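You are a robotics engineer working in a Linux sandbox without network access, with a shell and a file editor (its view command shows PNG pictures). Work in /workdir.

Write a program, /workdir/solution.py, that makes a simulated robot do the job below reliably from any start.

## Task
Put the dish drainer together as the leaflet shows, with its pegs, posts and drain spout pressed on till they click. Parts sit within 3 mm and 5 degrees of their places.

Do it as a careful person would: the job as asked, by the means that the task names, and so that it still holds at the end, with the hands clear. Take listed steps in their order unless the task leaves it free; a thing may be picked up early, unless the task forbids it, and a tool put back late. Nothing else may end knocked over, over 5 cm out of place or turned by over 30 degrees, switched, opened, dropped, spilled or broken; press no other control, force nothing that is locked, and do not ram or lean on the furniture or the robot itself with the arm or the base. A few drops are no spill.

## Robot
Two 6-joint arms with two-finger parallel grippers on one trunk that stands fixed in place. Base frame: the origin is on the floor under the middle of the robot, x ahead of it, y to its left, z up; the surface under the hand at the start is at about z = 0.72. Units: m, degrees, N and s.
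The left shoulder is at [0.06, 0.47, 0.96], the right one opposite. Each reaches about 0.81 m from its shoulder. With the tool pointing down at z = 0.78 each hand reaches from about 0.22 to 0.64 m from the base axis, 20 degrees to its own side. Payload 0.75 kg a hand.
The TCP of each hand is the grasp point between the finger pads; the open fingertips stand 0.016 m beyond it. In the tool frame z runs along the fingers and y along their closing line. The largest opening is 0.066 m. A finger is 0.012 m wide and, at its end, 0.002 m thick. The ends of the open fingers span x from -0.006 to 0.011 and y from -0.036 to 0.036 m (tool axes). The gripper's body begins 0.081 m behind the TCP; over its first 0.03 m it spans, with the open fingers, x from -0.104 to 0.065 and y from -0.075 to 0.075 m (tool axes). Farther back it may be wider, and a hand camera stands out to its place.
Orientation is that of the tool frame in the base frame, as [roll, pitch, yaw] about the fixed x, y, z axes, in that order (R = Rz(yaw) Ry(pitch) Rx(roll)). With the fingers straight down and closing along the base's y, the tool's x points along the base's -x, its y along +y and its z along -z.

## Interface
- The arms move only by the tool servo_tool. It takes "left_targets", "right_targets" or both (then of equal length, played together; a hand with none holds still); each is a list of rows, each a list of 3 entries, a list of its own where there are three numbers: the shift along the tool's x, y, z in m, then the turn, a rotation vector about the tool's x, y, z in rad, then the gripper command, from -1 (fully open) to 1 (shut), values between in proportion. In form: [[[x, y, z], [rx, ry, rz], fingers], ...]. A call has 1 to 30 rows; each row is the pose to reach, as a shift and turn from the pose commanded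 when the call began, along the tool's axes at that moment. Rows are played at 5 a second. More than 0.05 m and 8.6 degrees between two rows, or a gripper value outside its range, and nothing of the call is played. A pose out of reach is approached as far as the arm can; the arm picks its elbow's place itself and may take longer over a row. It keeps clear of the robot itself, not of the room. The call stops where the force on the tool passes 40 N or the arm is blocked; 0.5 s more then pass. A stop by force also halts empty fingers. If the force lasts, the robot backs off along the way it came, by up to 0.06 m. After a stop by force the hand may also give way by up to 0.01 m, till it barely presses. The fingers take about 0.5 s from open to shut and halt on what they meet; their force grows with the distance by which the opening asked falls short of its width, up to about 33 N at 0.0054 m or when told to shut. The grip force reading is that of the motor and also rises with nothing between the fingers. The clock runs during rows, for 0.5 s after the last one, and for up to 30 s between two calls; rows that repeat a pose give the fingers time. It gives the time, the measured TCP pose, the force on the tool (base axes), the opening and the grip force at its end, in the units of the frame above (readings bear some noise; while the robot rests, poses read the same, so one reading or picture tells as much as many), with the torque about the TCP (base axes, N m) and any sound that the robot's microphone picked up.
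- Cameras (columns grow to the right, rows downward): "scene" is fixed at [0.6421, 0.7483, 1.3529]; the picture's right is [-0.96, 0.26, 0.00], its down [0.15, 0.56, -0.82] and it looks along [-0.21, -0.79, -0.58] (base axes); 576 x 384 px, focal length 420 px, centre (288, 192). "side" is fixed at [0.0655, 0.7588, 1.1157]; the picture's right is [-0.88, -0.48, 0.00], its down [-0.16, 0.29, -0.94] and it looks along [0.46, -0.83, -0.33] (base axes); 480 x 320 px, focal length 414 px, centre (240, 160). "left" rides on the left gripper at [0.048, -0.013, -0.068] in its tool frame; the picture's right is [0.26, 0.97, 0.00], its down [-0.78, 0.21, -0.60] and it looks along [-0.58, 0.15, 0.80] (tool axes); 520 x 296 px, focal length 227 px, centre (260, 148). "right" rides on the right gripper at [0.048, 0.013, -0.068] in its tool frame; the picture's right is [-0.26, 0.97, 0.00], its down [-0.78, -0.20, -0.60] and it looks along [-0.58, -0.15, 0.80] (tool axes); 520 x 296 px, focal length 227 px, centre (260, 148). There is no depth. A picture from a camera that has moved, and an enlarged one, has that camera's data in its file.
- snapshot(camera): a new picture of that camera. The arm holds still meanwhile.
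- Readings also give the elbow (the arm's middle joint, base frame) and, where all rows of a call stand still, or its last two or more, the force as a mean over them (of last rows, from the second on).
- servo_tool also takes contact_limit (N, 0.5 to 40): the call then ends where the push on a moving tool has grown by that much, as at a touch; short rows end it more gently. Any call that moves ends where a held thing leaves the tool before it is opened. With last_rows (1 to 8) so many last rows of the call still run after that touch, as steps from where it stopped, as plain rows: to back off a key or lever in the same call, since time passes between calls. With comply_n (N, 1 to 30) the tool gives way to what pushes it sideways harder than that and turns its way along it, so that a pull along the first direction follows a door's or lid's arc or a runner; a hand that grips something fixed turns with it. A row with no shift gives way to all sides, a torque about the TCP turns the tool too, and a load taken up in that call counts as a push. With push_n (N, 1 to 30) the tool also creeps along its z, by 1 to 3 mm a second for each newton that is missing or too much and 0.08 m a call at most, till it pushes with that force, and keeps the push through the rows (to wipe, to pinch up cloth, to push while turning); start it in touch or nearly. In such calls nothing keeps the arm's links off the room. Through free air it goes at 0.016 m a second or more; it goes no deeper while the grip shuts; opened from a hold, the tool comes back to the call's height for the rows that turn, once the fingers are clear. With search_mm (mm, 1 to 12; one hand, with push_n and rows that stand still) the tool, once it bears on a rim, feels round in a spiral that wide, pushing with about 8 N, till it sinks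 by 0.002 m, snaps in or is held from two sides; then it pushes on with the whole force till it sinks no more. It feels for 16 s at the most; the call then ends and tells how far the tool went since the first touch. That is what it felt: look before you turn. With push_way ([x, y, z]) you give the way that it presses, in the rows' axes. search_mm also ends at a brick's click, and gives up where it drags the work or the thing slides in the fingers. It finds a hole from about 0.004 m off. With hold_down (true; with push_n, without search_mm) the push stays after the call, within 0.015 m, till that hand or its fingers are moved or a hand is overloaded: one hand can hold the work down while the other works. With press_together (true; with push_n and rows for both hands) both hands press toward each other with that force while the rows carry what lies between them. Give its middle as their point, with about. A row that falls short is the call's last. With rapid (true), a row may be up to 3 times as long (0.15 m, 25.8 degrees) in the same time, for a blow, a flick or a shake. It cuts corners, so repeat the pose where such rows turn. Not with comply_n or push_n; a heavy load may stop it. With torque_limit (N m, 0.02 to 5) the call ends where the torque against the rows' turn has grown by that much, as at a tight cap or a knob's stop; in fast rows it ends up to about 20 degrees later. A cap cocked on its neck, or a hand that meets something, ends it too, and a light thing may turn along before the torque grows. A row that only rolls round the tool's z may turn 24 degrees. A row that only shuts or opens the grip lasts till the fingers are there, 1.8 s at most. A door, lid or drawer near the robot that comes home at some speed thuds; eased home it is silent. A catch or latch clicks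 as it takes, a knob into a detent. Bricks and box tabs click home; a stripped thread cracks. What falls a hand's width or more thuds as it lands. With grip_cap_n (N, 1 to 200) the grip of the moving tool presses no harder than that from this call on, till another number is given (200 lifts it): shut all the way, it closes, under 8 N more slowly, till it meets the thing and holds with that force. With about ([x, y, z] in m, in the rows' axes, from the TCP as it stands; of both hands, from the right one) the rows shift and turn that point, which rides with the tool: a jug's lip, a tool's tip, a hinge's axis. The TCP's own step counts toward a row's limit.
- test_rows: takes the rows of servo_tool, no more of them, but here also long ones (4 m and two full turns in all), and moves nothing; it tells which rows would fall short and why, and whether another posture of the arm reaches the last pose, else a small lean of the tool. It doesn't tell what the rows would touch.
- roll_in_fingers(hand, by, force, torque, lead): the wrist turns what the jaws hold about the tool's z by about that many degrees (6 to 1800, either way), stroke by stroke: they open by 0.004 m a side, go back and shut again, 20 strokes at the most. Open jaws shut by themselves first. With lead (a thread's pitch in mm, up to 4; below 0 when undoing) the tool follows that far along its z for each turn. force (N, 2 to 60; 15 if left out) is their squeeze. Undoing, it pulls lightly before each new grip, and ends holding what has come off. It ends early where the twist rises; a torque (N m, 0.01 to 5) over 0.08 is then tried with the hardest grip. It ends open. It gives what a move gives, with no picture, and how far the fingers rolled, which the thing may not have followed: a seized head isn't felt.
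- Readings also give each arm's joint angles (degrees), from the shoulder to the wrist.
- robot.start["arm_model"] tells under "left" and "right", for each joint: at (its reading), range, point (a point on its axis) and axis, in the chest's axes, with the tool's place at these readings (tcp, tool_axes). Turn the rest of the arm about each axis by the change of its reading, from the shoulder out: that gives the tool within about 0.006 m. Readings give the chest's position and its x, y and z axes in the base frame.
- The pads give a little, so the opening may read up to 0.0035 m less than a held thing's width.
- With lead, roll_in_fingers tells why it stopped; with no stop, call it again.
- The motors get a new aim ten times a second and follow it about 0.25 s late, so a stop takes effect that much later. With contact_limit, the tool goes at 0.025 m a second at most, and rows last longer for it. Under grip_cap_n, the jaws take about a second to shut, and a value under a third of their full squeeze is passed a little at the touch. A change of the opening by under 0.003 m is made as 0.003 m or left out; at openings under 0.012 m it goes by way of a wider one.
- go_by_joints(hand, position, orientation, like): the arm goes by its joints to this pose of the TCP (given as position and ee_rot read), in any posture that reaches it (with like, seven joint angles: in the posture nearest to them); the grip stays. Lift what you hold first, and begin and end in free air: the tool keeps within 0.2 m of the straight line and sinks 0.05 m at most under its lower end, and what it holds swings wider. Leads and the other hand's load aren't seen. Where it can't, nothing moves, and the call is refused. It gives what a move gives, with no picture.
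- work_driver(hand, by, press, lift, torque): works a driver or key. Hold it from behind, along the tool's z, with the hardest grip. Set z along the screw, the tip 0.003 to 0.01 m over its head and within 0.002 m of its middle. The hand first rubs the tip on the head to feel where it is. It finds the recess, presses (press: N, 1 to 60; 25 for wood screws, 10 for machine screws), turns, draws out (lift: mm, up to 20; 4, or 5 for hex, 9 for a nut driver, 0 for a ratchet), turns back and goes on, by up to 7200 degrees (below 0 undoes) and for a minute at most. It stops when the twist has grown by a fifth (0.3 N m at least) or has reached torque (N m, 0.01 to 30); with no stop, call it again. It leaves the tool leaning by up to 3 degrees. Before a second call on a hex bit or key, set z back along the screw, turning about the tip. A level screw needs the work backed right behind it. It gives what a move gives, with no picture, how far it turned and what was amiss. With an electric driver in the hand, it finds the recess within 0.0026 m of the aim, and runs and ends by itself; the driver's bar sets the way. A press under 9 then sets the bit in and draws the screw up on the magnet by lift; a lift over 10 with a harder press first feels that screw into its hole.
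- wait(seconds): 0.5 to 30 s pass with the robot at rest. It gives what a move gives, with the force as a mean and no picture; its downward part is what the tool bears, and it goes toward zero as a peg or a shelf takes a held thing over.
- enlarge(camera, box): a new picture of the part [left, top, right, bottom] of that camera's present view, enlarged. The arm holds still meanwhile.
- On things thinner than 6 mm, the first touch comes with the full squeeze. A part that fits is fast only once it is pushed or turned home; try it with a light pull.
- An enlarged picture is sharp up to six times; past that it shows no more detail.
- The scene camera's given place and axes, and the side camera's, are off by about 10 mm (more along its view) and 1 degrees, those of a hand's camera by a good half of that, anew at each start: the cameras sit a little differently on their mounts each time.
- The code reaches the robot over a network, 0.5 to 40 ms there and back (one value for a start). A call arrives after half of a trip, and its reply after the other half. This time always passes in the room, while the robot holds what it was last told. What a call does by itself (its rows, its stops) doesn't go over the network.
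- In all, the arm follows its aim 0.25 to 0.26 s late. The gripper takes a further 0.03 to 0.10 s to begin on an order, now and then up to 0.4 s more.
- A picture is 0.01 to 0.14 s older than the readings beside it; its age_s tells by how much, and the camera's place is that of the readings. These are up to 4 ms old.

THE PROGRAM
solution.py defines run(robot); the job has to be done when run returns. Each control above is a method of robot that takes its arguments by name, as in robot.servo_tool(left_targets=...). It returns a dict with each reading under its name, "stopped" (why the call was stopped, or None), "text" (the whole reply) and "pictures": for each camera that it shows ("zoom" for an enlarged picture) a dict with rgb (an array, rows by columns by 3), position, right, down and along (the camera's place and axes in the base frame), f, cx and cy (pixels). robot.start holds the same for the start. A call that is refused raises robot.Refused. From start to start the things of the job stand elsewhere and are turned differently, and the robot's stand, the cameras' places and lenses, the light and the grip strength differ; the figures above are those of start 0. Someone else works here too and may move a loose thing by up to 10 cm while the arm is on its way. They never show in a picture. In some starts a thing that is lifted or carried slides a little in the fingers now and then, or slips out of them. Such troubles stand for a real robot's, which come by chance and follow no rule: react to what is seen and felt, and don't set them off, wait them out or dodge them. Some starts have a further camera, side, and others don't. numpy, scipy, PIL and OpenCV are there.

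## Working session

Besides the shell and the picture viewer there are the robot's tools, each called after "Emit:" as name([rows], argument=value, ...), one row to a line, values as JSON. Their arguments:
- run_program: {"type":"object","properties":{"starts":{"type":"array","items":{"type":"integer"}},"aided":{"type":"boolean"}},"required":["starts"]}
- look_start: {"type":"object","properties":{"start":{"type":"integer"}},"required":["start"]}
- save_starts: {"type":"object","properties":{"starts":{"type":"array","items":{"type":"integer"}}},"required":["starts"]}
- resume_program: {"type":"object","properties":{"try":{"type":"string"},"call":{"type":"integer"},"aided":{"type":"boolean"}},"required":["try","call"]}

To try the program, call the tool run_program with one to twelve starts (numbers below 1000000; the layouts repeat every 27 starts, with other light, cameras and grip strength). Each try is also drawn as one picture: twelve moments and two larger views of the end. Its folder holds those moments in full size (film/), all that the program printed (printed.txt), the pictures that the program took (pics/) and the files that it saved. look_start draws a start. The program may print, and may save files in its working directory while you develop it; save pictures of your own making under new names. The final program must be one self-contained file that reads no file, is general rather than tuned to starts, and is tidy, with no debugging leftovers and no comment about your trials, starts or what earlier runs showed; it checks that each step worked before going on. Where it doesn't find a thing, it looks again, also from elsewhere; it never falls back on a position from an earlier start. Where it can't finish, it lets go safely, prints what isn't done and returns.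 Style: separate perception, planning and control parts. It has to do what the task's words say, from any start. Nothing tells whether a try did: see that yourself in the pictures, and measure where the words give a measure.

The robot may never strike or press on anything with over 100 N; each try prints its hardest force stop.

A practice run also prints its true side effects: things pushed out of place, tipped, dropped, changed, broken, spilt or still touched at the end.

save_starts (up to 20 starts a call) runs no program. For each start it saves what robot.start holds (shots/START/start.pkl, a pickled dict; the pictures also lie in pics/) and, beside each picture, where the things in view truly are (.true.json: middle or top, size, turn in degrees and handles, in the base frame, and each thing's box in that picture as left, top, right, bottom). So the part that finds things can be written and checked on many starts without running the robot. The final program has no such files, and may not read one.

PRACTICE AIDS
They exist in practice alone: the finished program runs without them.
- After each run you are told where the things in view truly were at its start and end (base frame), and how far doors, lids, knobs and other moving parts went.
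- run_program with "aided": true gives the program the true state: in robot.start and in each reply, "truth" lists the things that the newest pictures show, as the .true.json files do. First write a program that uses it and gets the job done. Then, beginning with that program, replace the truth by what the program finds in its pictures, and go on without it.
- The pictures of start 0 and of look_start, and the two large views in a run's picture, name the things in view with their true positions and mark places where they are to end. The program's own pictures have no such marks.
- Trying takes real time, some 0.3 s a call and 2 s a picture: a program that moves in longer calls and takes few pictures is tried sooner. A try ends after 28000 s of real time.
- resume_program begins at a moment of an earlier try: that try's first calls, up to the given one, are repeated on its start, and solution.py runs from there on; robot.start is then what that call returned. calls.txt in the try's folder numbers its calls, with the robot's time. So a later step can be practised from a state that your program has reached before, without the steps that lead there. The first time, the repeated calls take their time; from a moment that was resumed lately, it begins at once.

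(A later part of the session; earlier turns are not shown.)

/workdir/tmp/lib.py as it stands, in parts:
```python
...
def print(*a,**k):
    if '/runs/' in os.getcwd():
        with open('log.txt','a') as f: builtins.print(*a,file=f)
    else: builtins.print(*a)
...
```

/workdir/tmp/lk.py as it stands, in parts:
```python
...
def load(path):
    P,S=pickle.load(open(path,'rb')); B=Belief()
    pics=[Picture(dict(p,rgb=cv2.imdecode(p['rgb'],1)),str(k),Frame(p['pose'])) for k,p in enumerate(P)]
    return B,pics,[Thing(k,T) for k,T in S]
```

```bash
cd /workdir && grep -n "stops so far" -B16 -A3 runs/055_start2623/log.txt | cut -c1-200 | head -44;  sed -n '/\[1454s/,/\[1832s/p' runs/055_start2549/log.txt | grep -v "aim\|WAIT" | cut -c1-170 | head -50
```

```text
411-[1373s L214] sink 0 G 32.7 w 6.5 F [-1. -0.  3.] off [0.17 0.17 3.58] [ 0.16 -0.07  0.02] sup 0.80 
412-[1374s L214] sink 0 G 32.9 w 6.5 F [0. 0. 6.] off [ 0.   -0.18  1.3 ] [ 0.07 -0.02  0.02] sup 0.80 
413-[1375s L214] sink 2 G 33.0 w 6.5 F [1. 1. 6.] off [-0.13 -0.21  1.2 ] [0.05 0.01 0.02] sup 0.80 
414-[1376s L214] sink 4 G 32.9 w 6.5 F [ 3.  2. 10.] off [-0.39 -0.46  1.11] [-0.05  0.11  0.02] sup 0.80 
415-[1376s L214] sink 6 G 33.0 w 6.5 F [ 1.  1. 11.] off [-0.44 -0.58  1.13] [-0.13  0.15  0.  ] sup 0.80 
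416-[1376s L215] sunk G 33.0 w 6.5 F [ 1.  1. 11.] off [-0.09 -0.54  1.09] [-0.15  0.15 -0.08] sup 0.78 
417-[1378s L216] press 8.5 0.1 [ 1.5 -1.1 -0.3] G 32.9 w 6.5 F [-2. -2.  9.] off [-0.2  -0.5   1.18] [-0.21  0.25  0.08] sup 0.77 
418-[1379s L217] press 12.0 0.0 [ 0.6 -1.7 -1.2] G 32.9 w 6.5 F [-2. -3. 13.] off [ 0.18 -0.32  1.06] [-0.15  0.09  0.04] sup 0.76 
419-[1380s L218] press 15.5 0.0 [ 1.6 -1.7  0. ] G 32.9 w 6.5 F [-2. -2. 16.] off [ 0.22 -0.11  1.  ] [-0.05  0.13  0.15] sup 0.77 
420-[1381s L219] press 19.0 -0.0 [ 1.6 -1.3 -0.9] G 33.2 w 6.5 F [ 1.  0. 19.] off [ 0.2  -0.08  0.88] [-0.01  0.18 -0.06] sup 0.77 
421-[1382s L220] press 22.5 0.1 [ 1.8 -1.7 -0.4] G 32.6 w 6.5 F [ 1.  1. 21.] off [-0.19 -0.15  0.19] [-0.01  0.28 -0.14] sup 0.75 
422-[1383s L221] press 26.0 0.1 [ 0.3 -1.3  0.3] G 33.0 w 6.5 F [ 2.  2. 26.] off [-0.16 -0.11  0.08] [ 0.02  0.25 -0.13] sup 0.76 
423-[1384s L222] press 29.5 0.1 [ 0.8 -1.6  0.9] G 33.4 w 6.5 F [ 0.  1. 27.] off [-0.2  -0.11  0.14] [-0.02  0.3  -0.11] sup 0.77 
424-[1386s L223] press 33.0 0.5 [ 1.1 -2.   0.4] G 32.7 w 6.5 F [-0. -1. 29.] off [-0.19 -0.08  0.05] [-0.04  0.35 -0.14] sup 0.75 
425-[1387s L224] press 36.5 1.4 [ 2.   0.1 -1.2] G 32.9 w 6.5 F [ 5.  4. 30.] off [-0.21 -0.12  0.01] [-0.09  0.37 -0.16] sup 0.75 
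426-[1388s L225] press 40.0 2.9 [ 1.  -0.8 -1.1] G 33.5 w 6.7 F [ 1.  1. 33.] off [-0.21 -0.04  0.04] [0.   0.36 0.17] sup 0.74 
427:   TEXT ['stops so far: 1, the hardest at 40 N', 'stopped in row 1 (right hand): the force on the tool passed its limit at 40 N (the readings are from after the stop); the commanded pose is now th
428-Letting go of the post in its seat: stopped in row 1 (right hand): the force on the tool passed its limit at 40 N (the readings are from after the stop); the commanded pose is now the measured one
429:   TEXT ['stops so far: 1, the hardest at 40 N']
430-[1397s L226] NOT YET post [-0.07 -0.16  0.18] [0.13 0.1  0.16] 
431-[1420s L231] sunk G 33.0 w 6.5 F [-1. -1. -2.] off [-0.08 -0.13  0.1 ] [0.1  0.09 0.16] sup 0.79 
432-[1421s L232] press 8.5 0.0 [-1.8  1.  -0.8] G 33.0 w 6.5 F [3. 4. 6.] off [-0.19 -0.2   0.02] [-0.    0.33  0.16] sup 0.74 
[1454s L253] stoop 4.9 -> 1.8 G 0.4 w 25.2 F [ 2. -1.  6.] sup -1.00 
[1492s L257] peck G 32.2 w 19.0 F [1. 1. 2.] off [ 0.07 -0.04 15.41] [ 0.08 -0.01 -0.09] sup 0.79 
[1493s L257] peck G 32.9 w 19.0 F [1. 1. 2.] off [ 0.03  0.29 13.34] [ 0.11 -0.04 -0.11] sup 0.79 
[1493s L258] seen G 32.9 w 19.0 F [1. 1. 2.] off [-0.05  0.01 13.34] [ 0.28 -0.06 -0.23] sup 0.79 
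[1494s L258] sink 0 G 33.5 w 19.0 F [-2. -0.  2.] off [-0.12  0.24 11.14] [ 0.22 -0.08 -0.04] sup 0.79 
[1495s L258] sink 0 G 32.6 w 19.0 F [-1. -1.  1.] off [-0.13  0.31  9.08] [-0.04 -0.02  0.21] sup 0.79 
[1496s L258] sink 0 G 32.4 w 19.0 F [2. 2. 2.] off [-0.35 -0.19  7.54] [-0.09  0.02  0.1 ] sup 0.79 
[1496s L258] sink 0 G 32.9 w 19.0 F [-2. -2.  1.] off [-0.58  0.2   4.31] [0.1  0.16 0.07] sup 0.79 
[1497s L258] sink 0 G 33.4 w 19.0 F [2. 1. 3.] off [-0.36 -0.56  1.9 ] [-0.15  0.05  0.04] sup 0.79 
[1498s L258] sink 0 G 33.0 w 19.0 F [-6. -6.  3.] off [-0.47 -0.06  0.23] [0.04 0.12 0.02] sup 0.79 
[1498s L259] sunk G 33.0 w 19.0 F [-6. -6.  3.] off [-0.21 -0.2   0.24] [-0.72  0.02 -0.06] sup 0.74 
[1508s L260] DONE rail [-0.13  0.63  0.05] [-0.96  0.01 -0.01] 
[1508s L261] follow rail [0.02, 0.08] False
[1508s L261] scan [ 0.53 -0.2   0.73] [ 0.11 65.  ] {'anyhow': True}
[1528s L262] no rail 0.32(le.16 ri.52 sc.44 si.59 c0.45) 0.28 0.00  35s
[1528s L262] no rail 0.00  11s
[1528s L262] no rail 0.00 0.00 0.00  21s
[1550s L262] no rail 0.38(le.55 ri.19 sc.67 si.24 c0.61) 0.00 0.00 0.00  26s
[1550s L262] scan [ 0.53 -0.2   0.73] [ 0.2 65. ] {'anyhow': True}
[1562s L263] no rail 0.26 0.13 0.29 0.00  36s
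[1562s L263] no rail 0.00  13s
[1574s L263] no rail 0.25 0.18 0.00  38s
[1574s L263] no rail 0.00 0.00 0.00  22s
[1574s L263] scan [ 0.53 -0.2   0.73] [ 0.07 40.  ] {'anyhow': True}
[1588s L264] no rail 0.00 0.00 0.00  15s
[1588s L264] no rail 0.00 0.00 0.00  9s
[1588s L264] no rail 0.00 0.00 0.00 0.00  14s
[1588s L264] no rail 0.00 0.00 0.00 0.00  11s
[1588s L264] scan [ 0.53 -0.2   0.73] [ 0.11 80.  ] {'anyhow': True}
[1622s L265] no rail 0.24 0.27 0.00  22s
[1622s L265] no rail 0.00  4s
[1634s L265] no rail 0.00 0.27 0.00 0.00  20s
[1634s L265] no rail 0.00 0.00 0.24 0.00  15s
[1634s L265] scan [0.47 0.  ] [ 0.2 65. ] {'anyhow': True}
[1650s L266] no rail 0.36(le.37 ri.49 sc.56 si.06 c0.75) 0.33(le.26 ri.33 sc.44 si.22 c0.69) 0.34(sc.80 si.47 c0.39)  17s
[1662s L266] no rail 0.18 0.39(le.17 sc.44 si.41 c0.75) 0.21 0.20  23s
[1662s L266] no rail 0.35(le.21 sc.07 si.67 c0.69) 0.35(le.30 sc.28 si.53 c0.63) 0.18 0.40(sc.80 si.45 c0.43)  23s
[1662s L266] scan [0.42 0.34] [ 0.2 65. ] {'anyhow': True}
[1682s L267] no rail 0.18 0.01 0.30  16s
[1682s L267] no rail 0.00 0.00 0.00 0.00  8s
[1702s L267] no rail 0.14 0.00 0.00 0.00  18s
[1702s L267] scan [ 0.5  -0.34] [ 0.2 65. ] {'anyhow': True}
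[1715s L268] no rail 0.21 0.23 0.25 0.00  22s
[1715s L268] no rail 0.00  4s
[1732s L268] no rail 0.00 0.22 0.00 0.00  16s
[1732s L268] no rail 0.21 0.00 0.15 0.00  18s
[1732s L268] scan [0.7 0. ] [ 0.2 65. ] {'anyhow': True}
[1757s L269] no rail 0.14 0.07 0.15  20s
[1769s L269] no rail 0.00 0.02 0.00 0.00  17s
[1769s L269] no rail 0.36(ri.52 c0.47) 0.37(ri.52 c0.48) 0.18 0.00  11s
```

```bash
cd /workdir && grep -n "=====\|FOUND rail\|rail" runs/055_start2549/log.txt | grep -v "no rail" | cut -c1-200 | tail -14; grep -n "FOUND rail\|no rail" runs/055_start2549/log.txt | head -8 | cut -c1-200;  sed -n '/\[1769s/,/\[1832s/p' runs/055_start2549/log.txt | grep -v "aim\|WAIT" | cut -c1-170; ls runs/055_start2549/*.jpg | head -3; ls runs/055_start2549 | grep -v jpg; cat shots/11/pics/000_scene.true.json | python3 -c "
import json,sys
for t in json.load(sys.stdin): print(t)" | grep -i rail
```

```text
240:[836s L140] ===== divider 0 l tilt 20 roll 0 q [-27, 6, 139, 27, 47, 47] at [0, 0, 85] -> l tilt 20 roll -0 q [-49, 48, 61, -14, 56, -128]
288:[932s L155] ===== spout 0 r tilt 13 roll -0 q [46, 29, 120, 26, 31, 79] at [2, 0, 30] -> r tilt 10 roll 0 q [50, 37, 98, 11, 38, 133]
318:[1079s L181] ===== post 5 l tilt 51 roll -0 q [-59, 67, 38, 25, 26, -27] at [-1, 1, 81] -> l tilt 50 roll 0 q [-9, 38, 90, -52, 70, 128]
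340:[1172s L194] ===== post 9 r tilt 70 roll -0 q [55, 48, 92, -80, 72, 140] at [-2, 1, 81] -> r tilt 70 roll -0 q [76, 64, 50, -105, 16, 113]
373:[1293s L221] ===== post 0 r tilt 10 roll 0 q [24, 36, 84, 11, 61, -100] at [0, 0, 82] -> r tilt 10 roll -0 q [46, 51, 51, 0, 68, 3]
396:[1369s L235] ===== post 0 r tilt 0 roll -0 q [22, 32, 91, 0, 57, 24] at [0, 0, 82] -> r tilt 0 roll -0 q [61, 35, 80, 0, 65, 63]
421:[1434s L251] ===== rail 2 r tilt 40 roll 0 q [10, 52, 83, 53, 53, 64] at [-47, 0, 13] -> r tilt 40 roll 0 q [43, 56, 49, 37, 51, 117]
422:[1448s L253] follow rail [0.6, 0.73] True
444:[1508s L260] DONE rail [-0.13  0.63  0.05] [-0.96  0.01 -0.01] 
445:[1508s L261] follow rail [0.02, 0.08] False
503:[1793s L270] FOUND rail 0.78(ri.75 sc.82 si.74 c0.97) 0.78(ri.75 sc.82 si.74 c0.96) [243  29 729] yaw 91 up 1.00 18s
504:[1793s L270] ===== rail 6 r tilt 14 roll 10 q [58, 37, 102, 22, 40, -47] at [-106, -1, 13] -> r tilt 14 roll 10 q [58, 40, 73, 15, 65, -35]
506:[1838s L273] SLID rail [-0.41  1.1  -1.87] [-9.04  0.03 -0.04] lift
524:[1886s L279] DONE rail [-0.28  0.34  0.28] [-0.15  0.01 -0.07] 
33:[105s L3] FOUND rail 0.80(le.78 ri.78 sc.83 si.81 c1.00) 0.80(le.77 ri.77 sc.83 si.81 c1.00) [ 532 -203  727] yaw 92 up 1.00 34s
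34:[105s L3] no rail 0.36(le.46 ri.21 sc.43 si.34 c0.70) 0.39(le.40 ri.39 sc.41 si.33 c0.79)  28s
42:[130s L4] no rail 0.33(le.13 ri.48 sc.47 si.18 c0.76) 0.31(le.44 ri.45 sc.41 si.17 c0.61) 0.27  36s
46:[163s L5] FOUND rail 0.78(le.73 ri.70 sc.83 si.82 c0.99) 0.78(le.72 ri.69 sc.83 si.82 c1.00) 0.10 [ 532 -203  726] yaw 92 up 1.00 35s
450:[1528s L262] no rail 0.32(le.16 ri.52 sc.44 si.59 c0.45) 0.28 0.00  35s
451:[1528s L262] no rail 0.00  11s
452:[1528s L262] no rail 0.00 0.00 0.00  21s
454:[1550s L262] no rail 0.38(le.55 ri.19 sc.67 si.24 c0.61) 0.00 0.00 0.00  26s
[1769s L269] no rail 0.00 0.02 0.00 0.00  17s
[1769s L269] no rail 0.36(ri.52 c0.47) 0.37(ri.52 c0.48) 0.18 0.00  11s
[1769s L269] scan [ 0.28 -0.15] [ 0.2 65. ] {'anyhow': True}
[1793s L270] FOUND rail 0.78(ri.75 sc.82 si.74 c0.97) 0.78(ri.75 sc.82 si.74 c0.96) [243  29 729] yaw 91 up 1.00 18s
[1793s L270] ===== rail 6 r tilt 14 roll 10 q [58, 37, 102, 22, 40, -47] at [-106, -1, 13] -> r tilt 14 roll 10 q [58, 40, 73, 15, 65, -35]
[1832s L272] stoop 2.3 -> 1.0 G 0.1 w 24.8 F [ 0. -1. 12.] sup 0.60 
runs/055_start2549/look000.jpg
runs/055_start2549/look001.jpg
runs/055_start2549/look002.jpg
calls.txt
ck_0hoop_290.pkl
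ck_0hoop_375.pkl
ck_0hoop_843.pkl
ck_10post_1420.pkl
ck_11post_1513.pkl
ck_12post_1638.pkl
ck_13post_1729.pkl
ck_14rail_1821.pkl
ck_15rail_2408.pkl
ck_1hoop_1373.pkl
ck_1hoop_419.pkl
ck_2hoop_502.pkl
ck_3hoop_578.pkl
ck_3hoop_890.pkl
ck_4peg_646.pkl
ck_5peg_740.pkl
ck_6peg_923.pkl
ck_7cup_1027.pkl
ck_8divider_1116.pkl
ck_9spout_1249.pkl
film
film.png
log.txt
look000.pkl
look001.pkl
look002.pkl
look003.pkl
look004.pkl
look005.pkl
look006.pkl
look007.pkl
look008.pkl
look009.pkl
look010.pkl
look011.pkl
look012.pkl
look013.pkl
look014.pkl
look015.pkl
look016.pkl
look017.pkl
look018.pkl
look019.pkl
look020.pkl
look021.pkl
look022.pkl
look023.pkl
look024.pkl
look025.pkl
look026.pkl
look027.pkl
look028.pkl
look029.pkl
look030.pkl
look031.pkl
look032.pkl
look033.pkl
look034.pkl
look035.pkl
look036.pkl
look037.pkl
look038.pkl
look039.pkl
look040.pkl
look041.pkl
look042.pkl
look043.pkl
look044.pkl
look045.pkl
look046.pkl
look047.pkl
look048.pkl
look049.pkl
look050.pkl
look051.pkl
look052.pkl
look053.pkl
look054.pkl
look055.pkl
look056.pkl
look057.pkl
look058.pkl
look059.pkl
look060.pkl
look061.pkl
look062.pkl
look063.pkl
look064.pkl
look065.pkl
look066.pkl
look067.pkl
look068.pkl
look069.pkl
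look070.pkl
look071.pkl
look072.pkl
look073.pkl
look074.pkl
look075.pkl
look076.pkl
look077.pkl
look078.pkl
look079.pkl
look080.pkl
look081.pkl
look082.pkl
look083.pkl
look084.pkl
look085.pkl
look086.pkl
look087.pkl
look088.pkl
look089.pkl
look090.pkl
look091.pkl
look092.pkl
look093.pkl
look094.pkl
look095.pkl
look096.pkl
look097.pkl
look098.pkl
look099.pkl
look100.pkl
look101.pkl
look102.pkl
look103.pkl
look104.pkl
look105.pkl
look106.pkl
look107.pkl
look108.pkl
look109.pkl
look110.pkl
look111.pkl
look112.pkl
look113.pkl
look114.pkl
look115.pkl
look116.pkl
look117.pkl
look118.pkl
look119.pkl
look120.pkl
look121.pkl
look122.pkl
look123.pkl
look124.pkl
look125.pkl
look126.pkl
look127.pkl
look128.pkl
look129.pkl
look130.pkl
look131.pkl
look132.pkl
look133.pkl
look134.pkl
look135.pkl
look136.pkl
look137.pkl
look138.pkl
look139.pkl
look140.pkl
look141.pkl
look142.pkl
look143.pkl
look144.pkl
look145.pkl
look146.pkl
look147.pkl
look148.pkl
look149.pkl
look150.pkl
look151.pkl
look152.pkl
look153.pkl
look154.pkl
look155.pkl
look156.pkl
look157.pkl
look158.pkl
look159.pkl
look160.pkl
look161.pkl
look162.pkl
look163.pkl
look164.pkl
look165.pkl
look166.pkl
look167.pkl
look168.pkl
look169.pkl
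look170.pkl
look171.pkl
look172.pkl
look173.pkl
look174.pkl
look175.pkl
look176.pkl
look177.pkl
look178.pkl
look179.pkl
look180.pkl
look181.pkl
look182.pkl
look183.pkl
look184.pkl
look185.pkl
look186.pkl
look187.pkl
look188.pkl
look189.pkl
look190.pkl
look191.pkl
look192.pkl
look193.pkl
look194.pkl
look195.pkl
look196.pkl
look197.pkl
look198.pkl
look199.pkl
look200.pkl
look201.pkl
look202.pkl
look203.pkl
look204.pkl
look205.pkl
look206.pkl
look207.pkl
look208.pkl
look209.pkl
look210.pkl
look211.pkl
look212.pkl
look213.pkl
look214.pkl
look215.pkl
look216.pkl
look217.pkl
look218.pkl
look219.pkl
look220.pkl
look221.pkl
look222.pkl
look223.pkl
look224.pkl
look225.pkl
look226.pkl
look227.pkl
look228.pkl
look229.pkl
look230.pkl
look231.pkl
look232.pkl
look233.pkl
look234.pkl
look235.pkl
look236.pkl
look237.pkl
look238.pkl
look239.pkl
look240.pkl
look241.pkl
look242.pkl
look243.pkl
look244.pkl
look245.pkl
look246.pkl
look247.pkl
look248.pkl
look249.pkl
look250.pkl
look251.pkl
look252.pkl
look253.pkl
look254.pkl
look255.pkl
look256.pkl
look257.pkl
look258.pkl
look259.pkl
look260.pkl
look261.pkl
look262.pkl
look263.pkl
look264.pkl
look265.pkl
look266.pkl
look267.pkl
look268.pkl
look269.pkl
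look270.pkl
look271.pkl
look272.pkl
look273.pkl
look274.pkl
look275.pkl
look276.pkl
look277.pkl
look278.pkl
look279.pkl
look280.pkl
look281.pkl
look282.pkl
look283.pkl
look284.pkl
look285.pkl
look286.pkl
look287.pkl
look288.pkl
look289.pkl
look290.pkl
look291.pkl
look292.pkl
look293.pkl
look294.pkl
look295.pkl
look296.pkl
look297.pkl
pics
plays.pkl
printed.txt
solution.py
```

```bash
cd /workdir && sed -n '/\[747s/,/\[1215s/p' runs/055_start2613/log.txt | grep -v "aim\|peck\|sink" | cut -c1-220 | head -70; cat exp/dev.py | sed -n 58,140p
```

```text
[747s L123] DONE cup [-0.35 -0.18  0.04] [-0.03 -0.17  0.21] 
[775s L130] sunk G 32.8 w 10.4 F [ 1. -3. -0.] off [-0.02 -0.88 -0.05] [-4.87 -0.05 -0.07] sup 0.68 
[788s L131] DONE hoop [-0.08 -0.   -0.12] [-2.12 -0.    0.01] 
[799s L135] follow hoop [0.73, 0.76] True
[802s L136] sunk G 33.2 w 10.7 F [ 4. -4.  0.] off [-0.19 -0.84 -0.19] [-4.87  0.15 -0.08] sup 0.69 
Trying again: out of the left arm's reach
[829s L142] sunk G 32.8 w 10.7 F [ 7. -8.  3.] off [-0.07 -0.95 -0.13] [-5.01  0.1  -0.12] sup 0.69 
Trying again: out of the left arm's reach
[860s L147] follow hoop [0.69, 0.72] True
[866s L148] sunk G 33.6 w 10.7 F [-2.  2.  1.] off [-0.15 -0.66 -0.08] [-4.1   0.36  0.07] sup 0.71 
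[878s L149] follow hoop [0.33, 0.72] True
[878s L149] NOT YET hoop [ 0.13 -0.9  -0.1 ] [-4.99 -0.14  0.07] 
[903s L156] sunk G 33.4 w 10.7 F [-5.  5.  0.] off [-0.08 -0.87 -0.11] [-4.97  0.12 -0.03] sup 0.69 
Trying again: out of the left arm's reach
[914s L158] ===== divider 7 l tilt 50 roll -0 q [12, 35, 119, -56, 61, -29] at [0, 15, 45] >> l tilt 32 roll 0 q [-52, 36, 71, -22, 52, -128] | r tilt 48 roll 0 q [40, 18, 102, 55, 45, -88] at [0, -1, 85] -> r tilt 30 ro
[1008s L170] seen G 33.5 w 10.7 F [2. 1. 2.] off [ 0.34 -0.75 63.83] [-0.84 -0.29  0.22] sup 0.60 
[1022s L171] sunk G 32.4 w 10.7 F [-4. -3.  6.] off [-0.13  1.21  1.32] [1.05 0.11 0.  ] sup 0.59 
[1030s L172] DONE divider [-1.37 -1.2   0.74] [-0.83  1.   -0.21] 
[1058s L180] sunk G 33.7 w 10.7 F [ 6. -7.  1.] off [-0.2  -0.57 -0.14] [-4.14  0.13 -0.1 ] sup 0.68 
Trying again: out of the left arm's reach
[1069s L183] follow divider [0.39, 0.39] True
[1069s L183] ===== spout 1 r tilt 20 roll 15 q [32, 56, 65, 15, 71, 5] at [2, 1, 30] -> r tilt 10 roll 0 q [38, 44, 85, 8, 48, 121]
Trying again: no free way for the left arm
[1095s L189] ===== spout 0 r tilt 19 roll 16 q [32, 52, 66, 15, 73, 6] at [2, 1, 31] -> r tilt 10 roll 0 q [38, 44, 85, 7, 47, 120]
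Trying again: no free way for the left arm
[1102s L192] ===== spout 0 r tilt 19 roll 16 q [32, 52, 65, 15, 73, 6] at [2, 1, 31] -> r tilt 10 roll 0 q [38, 44, 85, 7, 48, 120]
Trying again: no free way for the left arm
[1108s L195] REARRANGE spout [ 457.19 -154.7   763.9 ] [ 0.95  0.3  -0.02] 1.0
[1108s L195] ===== spout 0 r tilt 19 roll 16 q [32, 52, 65, 15, 73, 6] at [2, 1, 31] -> r tilt 13 roll 0 q [23, 34, 110, 19, 34, 95]
[1128s L197] NOT YET spout [-18.63  20.8  130.86] [ 0.96 -3.01 -0.13] 
[1128s L200] ===== spout 0 r tilt 13 roll -0 q [23, 34, 110, 18, 35, 95] at [2, 1, 30] -> r tilt 10 roll 0 q [38, 44, 85, 8, 48, 121]
Trying again: no free way for the left arm
[1145s L205] ===== spout 0 r tilt 13 roll -0 q [23, 29, 110, 16, 40, 98] at [1, 0, 31] -> r tilt 10 roll -0 q [38, 44, 85, 8, 48, 121]
Trying again: no free way for the left arm
[1151s L207] ===== spout 0 r tilt 13 roll -0 q [23, 29, 110, 16, 39, 98] at [1, 0, 31] -> r tilt 10 roll -0 q [38, 44, 85, 8, 48, 121]
Trying again: no free way for the left arm
[1157s L209] REARRANGE spout [ 424.43 -271.06  766.65] [ 0.01 -1.   -0.05] 1.0
[1157s L209] ===== spout 0 r tilt 13 roll 0 q [23, 29, 110, 16, 39, 98] at [1, 0, 31] -> r tilt 13 roll -0 q [23, 34, 110, 19, 35, 95]
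[1169s L211] NOT YET spout [-18.13  21.6  130.72] [ 0.88 -4.27 -0.08] 
[1169s L214] ===== spout 0 r tilt 14 roll -0 q [23, 34, 111, 22, 34, 92] at [2, 1, 30] -> r tilt 10 roll 0 q [38, 44, 85, 8, 48, 121]
[1203s L221] seen G 33.0 w 14.8 F [-8. -8.  5.] off [-0.45 -0.44 12.58] [-0.3   0.11 -0.55] sup 0.76 
[1207s L223] seen G 33.0 w 14.8 F [-8. -7.  6.] off [-0.39 -0.29 12.3 ] [-0.25 -0.12 -0.26] sup 0.74 
[1212s L225] seen G 33.0 w 14.8 F [-7. -5.  2.] off [0.35 0.25 9.54] [-0.32  0.24 -0.33] sup 0.76 
def _pic(self,shot,*a): _pic0(self,shot,*a); self.raw=shot['rgb']
Picture.__init__=_pic
def fit(belief,pictures,things,scenery,*a,**k):
    m=_fit0(belief,pictures,things,scenery,*a,**k)
    if DBG['save'] and pictures and any(t.kind=='finger' for t in things):
        cv2.imwrite(f"look{DBG['n']:03d}.jpg",tile(draw(m,pictures),2))
        pickle.dump(([dict(rgb=cv2.imencode('.jpg',p.raw,[1,96])[1],f=p.f,cx=p.centre[0]+.5,cy=p.centre[1]+.5,pose=p.camera.pose) for p in pictures],[(t.kind,t.pose) for t in scenery]),open(f"look{DBG['n']:03d}.pkl",'wb')); DBG['n']+=1
    DBG['m']=m
    return m
class Spy:
    def __init__(self,robot): self.r=robot; self.start=robot.start; self.Refused=robot.Refused; self.calls=0
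    def __getattr__(self,name):
        def call(**k):
            rep=getattr(self.r,name)(**k); self.calls+=1
            DBG['last']=rep; DBG['time']=rep.get('time',DBG['time'])
            if 'truth' in rep: DBG['truth']=rep['truth']
            if name=='wait': print(stamp(),'WAIT')
            if name=='servo_tool':
                DBG['move']=rep
                extra=[l for l in rep['text'].split('\n') if not re.match(r'(left|right)(_| joints allow)|time|chest',l) and l.strip()]
                if extra and extra!=DBG.get('extra'): print('   TEXT',extra)
                DBG['extra']=extra
            return rep
        return call
def truth_of(thing):
    tr=DBG['truth']; tr=tr['things'] if isinstance(tr,dict) and 'things' in tr else tr
    if thing.kind=='tray': return ''
    c=[t for t in tr if kind_of(t)==thing.kind]
    if not c: return ''
    t=min(c,key=lambda t:norm(t['centre']-thing.middle))
    return f"truth-est {(t['centre']-thing.middle)/MM} tilt {t['tilt']} yaw {t['yaw']}"
def say(tag,arm,part,ref=None):
    s=f"[{DBG['time']:.0f}s L{DBG['n']-1}] {tag} G {DBG['move'][arm.side+'_grip_force']} w {arm.width/MM:.1f} F {np.round(arm.force)}"
    if ref is not None:
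        d=between(pose(),inv(ref)@part.pose); s+=f" off {d[:3]/MM} {d[3:]/DEG}"
    print(s,'sup %.2f'%(support(DBG['m'],[part]) or -1),truth_of(part),flush=True)

def register():
    import sys,types
    m=types.ModuleType(__name__); m.__dict__.update(globals()); sys.modules['<run_path>']=m
def checkpoint(name,robot,scene,*state):
    register(); pickle.dump(PLAYS,open('plays.pkl','wb'))
    scene.robot=None; pickle.dump((scene,)+state,open(f'ck_{name}_{robot.calls+DBG.get("calls0",0)}.pkl','wb')); scene.robot=robot
def restore(path,robot):
    register()
    state=pickle.load(open(path,'rb')); state[0].robot=robot; [setattr(d,'team',state[1].hands.drivers) for d in state[1].hands.drivers.values()]; DBG['calls0']=int(path.split('_')[-1][:-4]); return state

PLAYS=[]
_play0=Driver.play
def _play(self,commands):
    q0=self.arm.angles; t0=DBG['time']
    try: _play0(self,commands)
    finally: PLAYS.append(dict(side=self.arm.side,q0=q0,c=np.array(commands),q=self.arm.angles,t0=t0,t=DBG['time'],F=self.arm.force,held=self.arm.held and self.arm.held.kind,tag=DBG.get('tag')))
Driver.play=_play

def stamp(): return f"[{DBG['time']:.0f}s L{DBG['n']-1}]"
def wrap_method(cls,name,after):
    f=getattr(cls,name)
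    def g(self,*a,**k):
        t=time.time(); r=f(self,*a,**k); DBG['dt']=time.time()-t; after(self,r,*a,**k); return r
    setattr(cls,name,g)
DBG['merits']=[]
def _mer(self,r,thing,sup,pictures,**k):
    DBG['merits'].append(-1 if r is None else round(float(r),2)); DBG['trial']=DBG['m']
wrap_method(Scene,'try_out',_mer)
def per_cam(m,things):
    return ' '.join(f"{n[:2]}{s:.2f}".replace('0.','.') for n in ('left','right','scene','side') for s in [support([x for x in m if x.picture.name==n],things)] if s is not None)
def _exa(self,r,thing,pictures):
    DBG['merits'].append(f"{r:.2f}"+(f"({per_cam(DBG['m'],self.family(thing))} c{coverage(DBG['m'],thing):.2f})" if r>0.3 else '')); DBG['trial']=DBG['m']
wrap_method(Scene,'examine',_exa)
def _dump(tag,pictures):
    m=DBG.get('trial') or []; ps=list({id(x.picture):x.picture for x in m}.values())[:6] or pictures
    if ps and DBG['save']: DBG['k']=DBG.get('k',0)+1; cv2.imwrite(f"miss{DBG['n']:03d}_{DBG['k']}_{tag.replace(' ','')}.jpg",tile(draw(m,ps),2))
def _find(self,r,thing,guesses,freedom,pictures,**k):
    if DBG['merits'] or r: print(stamp(),'FOUND' if r else 'no',thing.kind,*DBG['merits'],f"{np.round(thing.middle/MM).astype(int)} yaw {yaw_of(thing.pose)/DEG:.0f} up {thing.pose[2,2]:.2f}" if r and not k else '',f"{DBG['dt']:.0f}s")
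    if not r and DBG['merits']: _dump(thing.kind,pictures)
    DBG['merits']=[]
wrap_method(Scene,'find',_find)
def _follow(self,r,thing,pictures,*a):
    m=DBG['merits']
    if not r or -1<max(m)<0.45 or m[0]<max(m)-0.025: print(stamp(),'follow',thing.kind,m,r)
    if not r: _dump(thing.kind,pictures)
    DBG['merits']=[]
```

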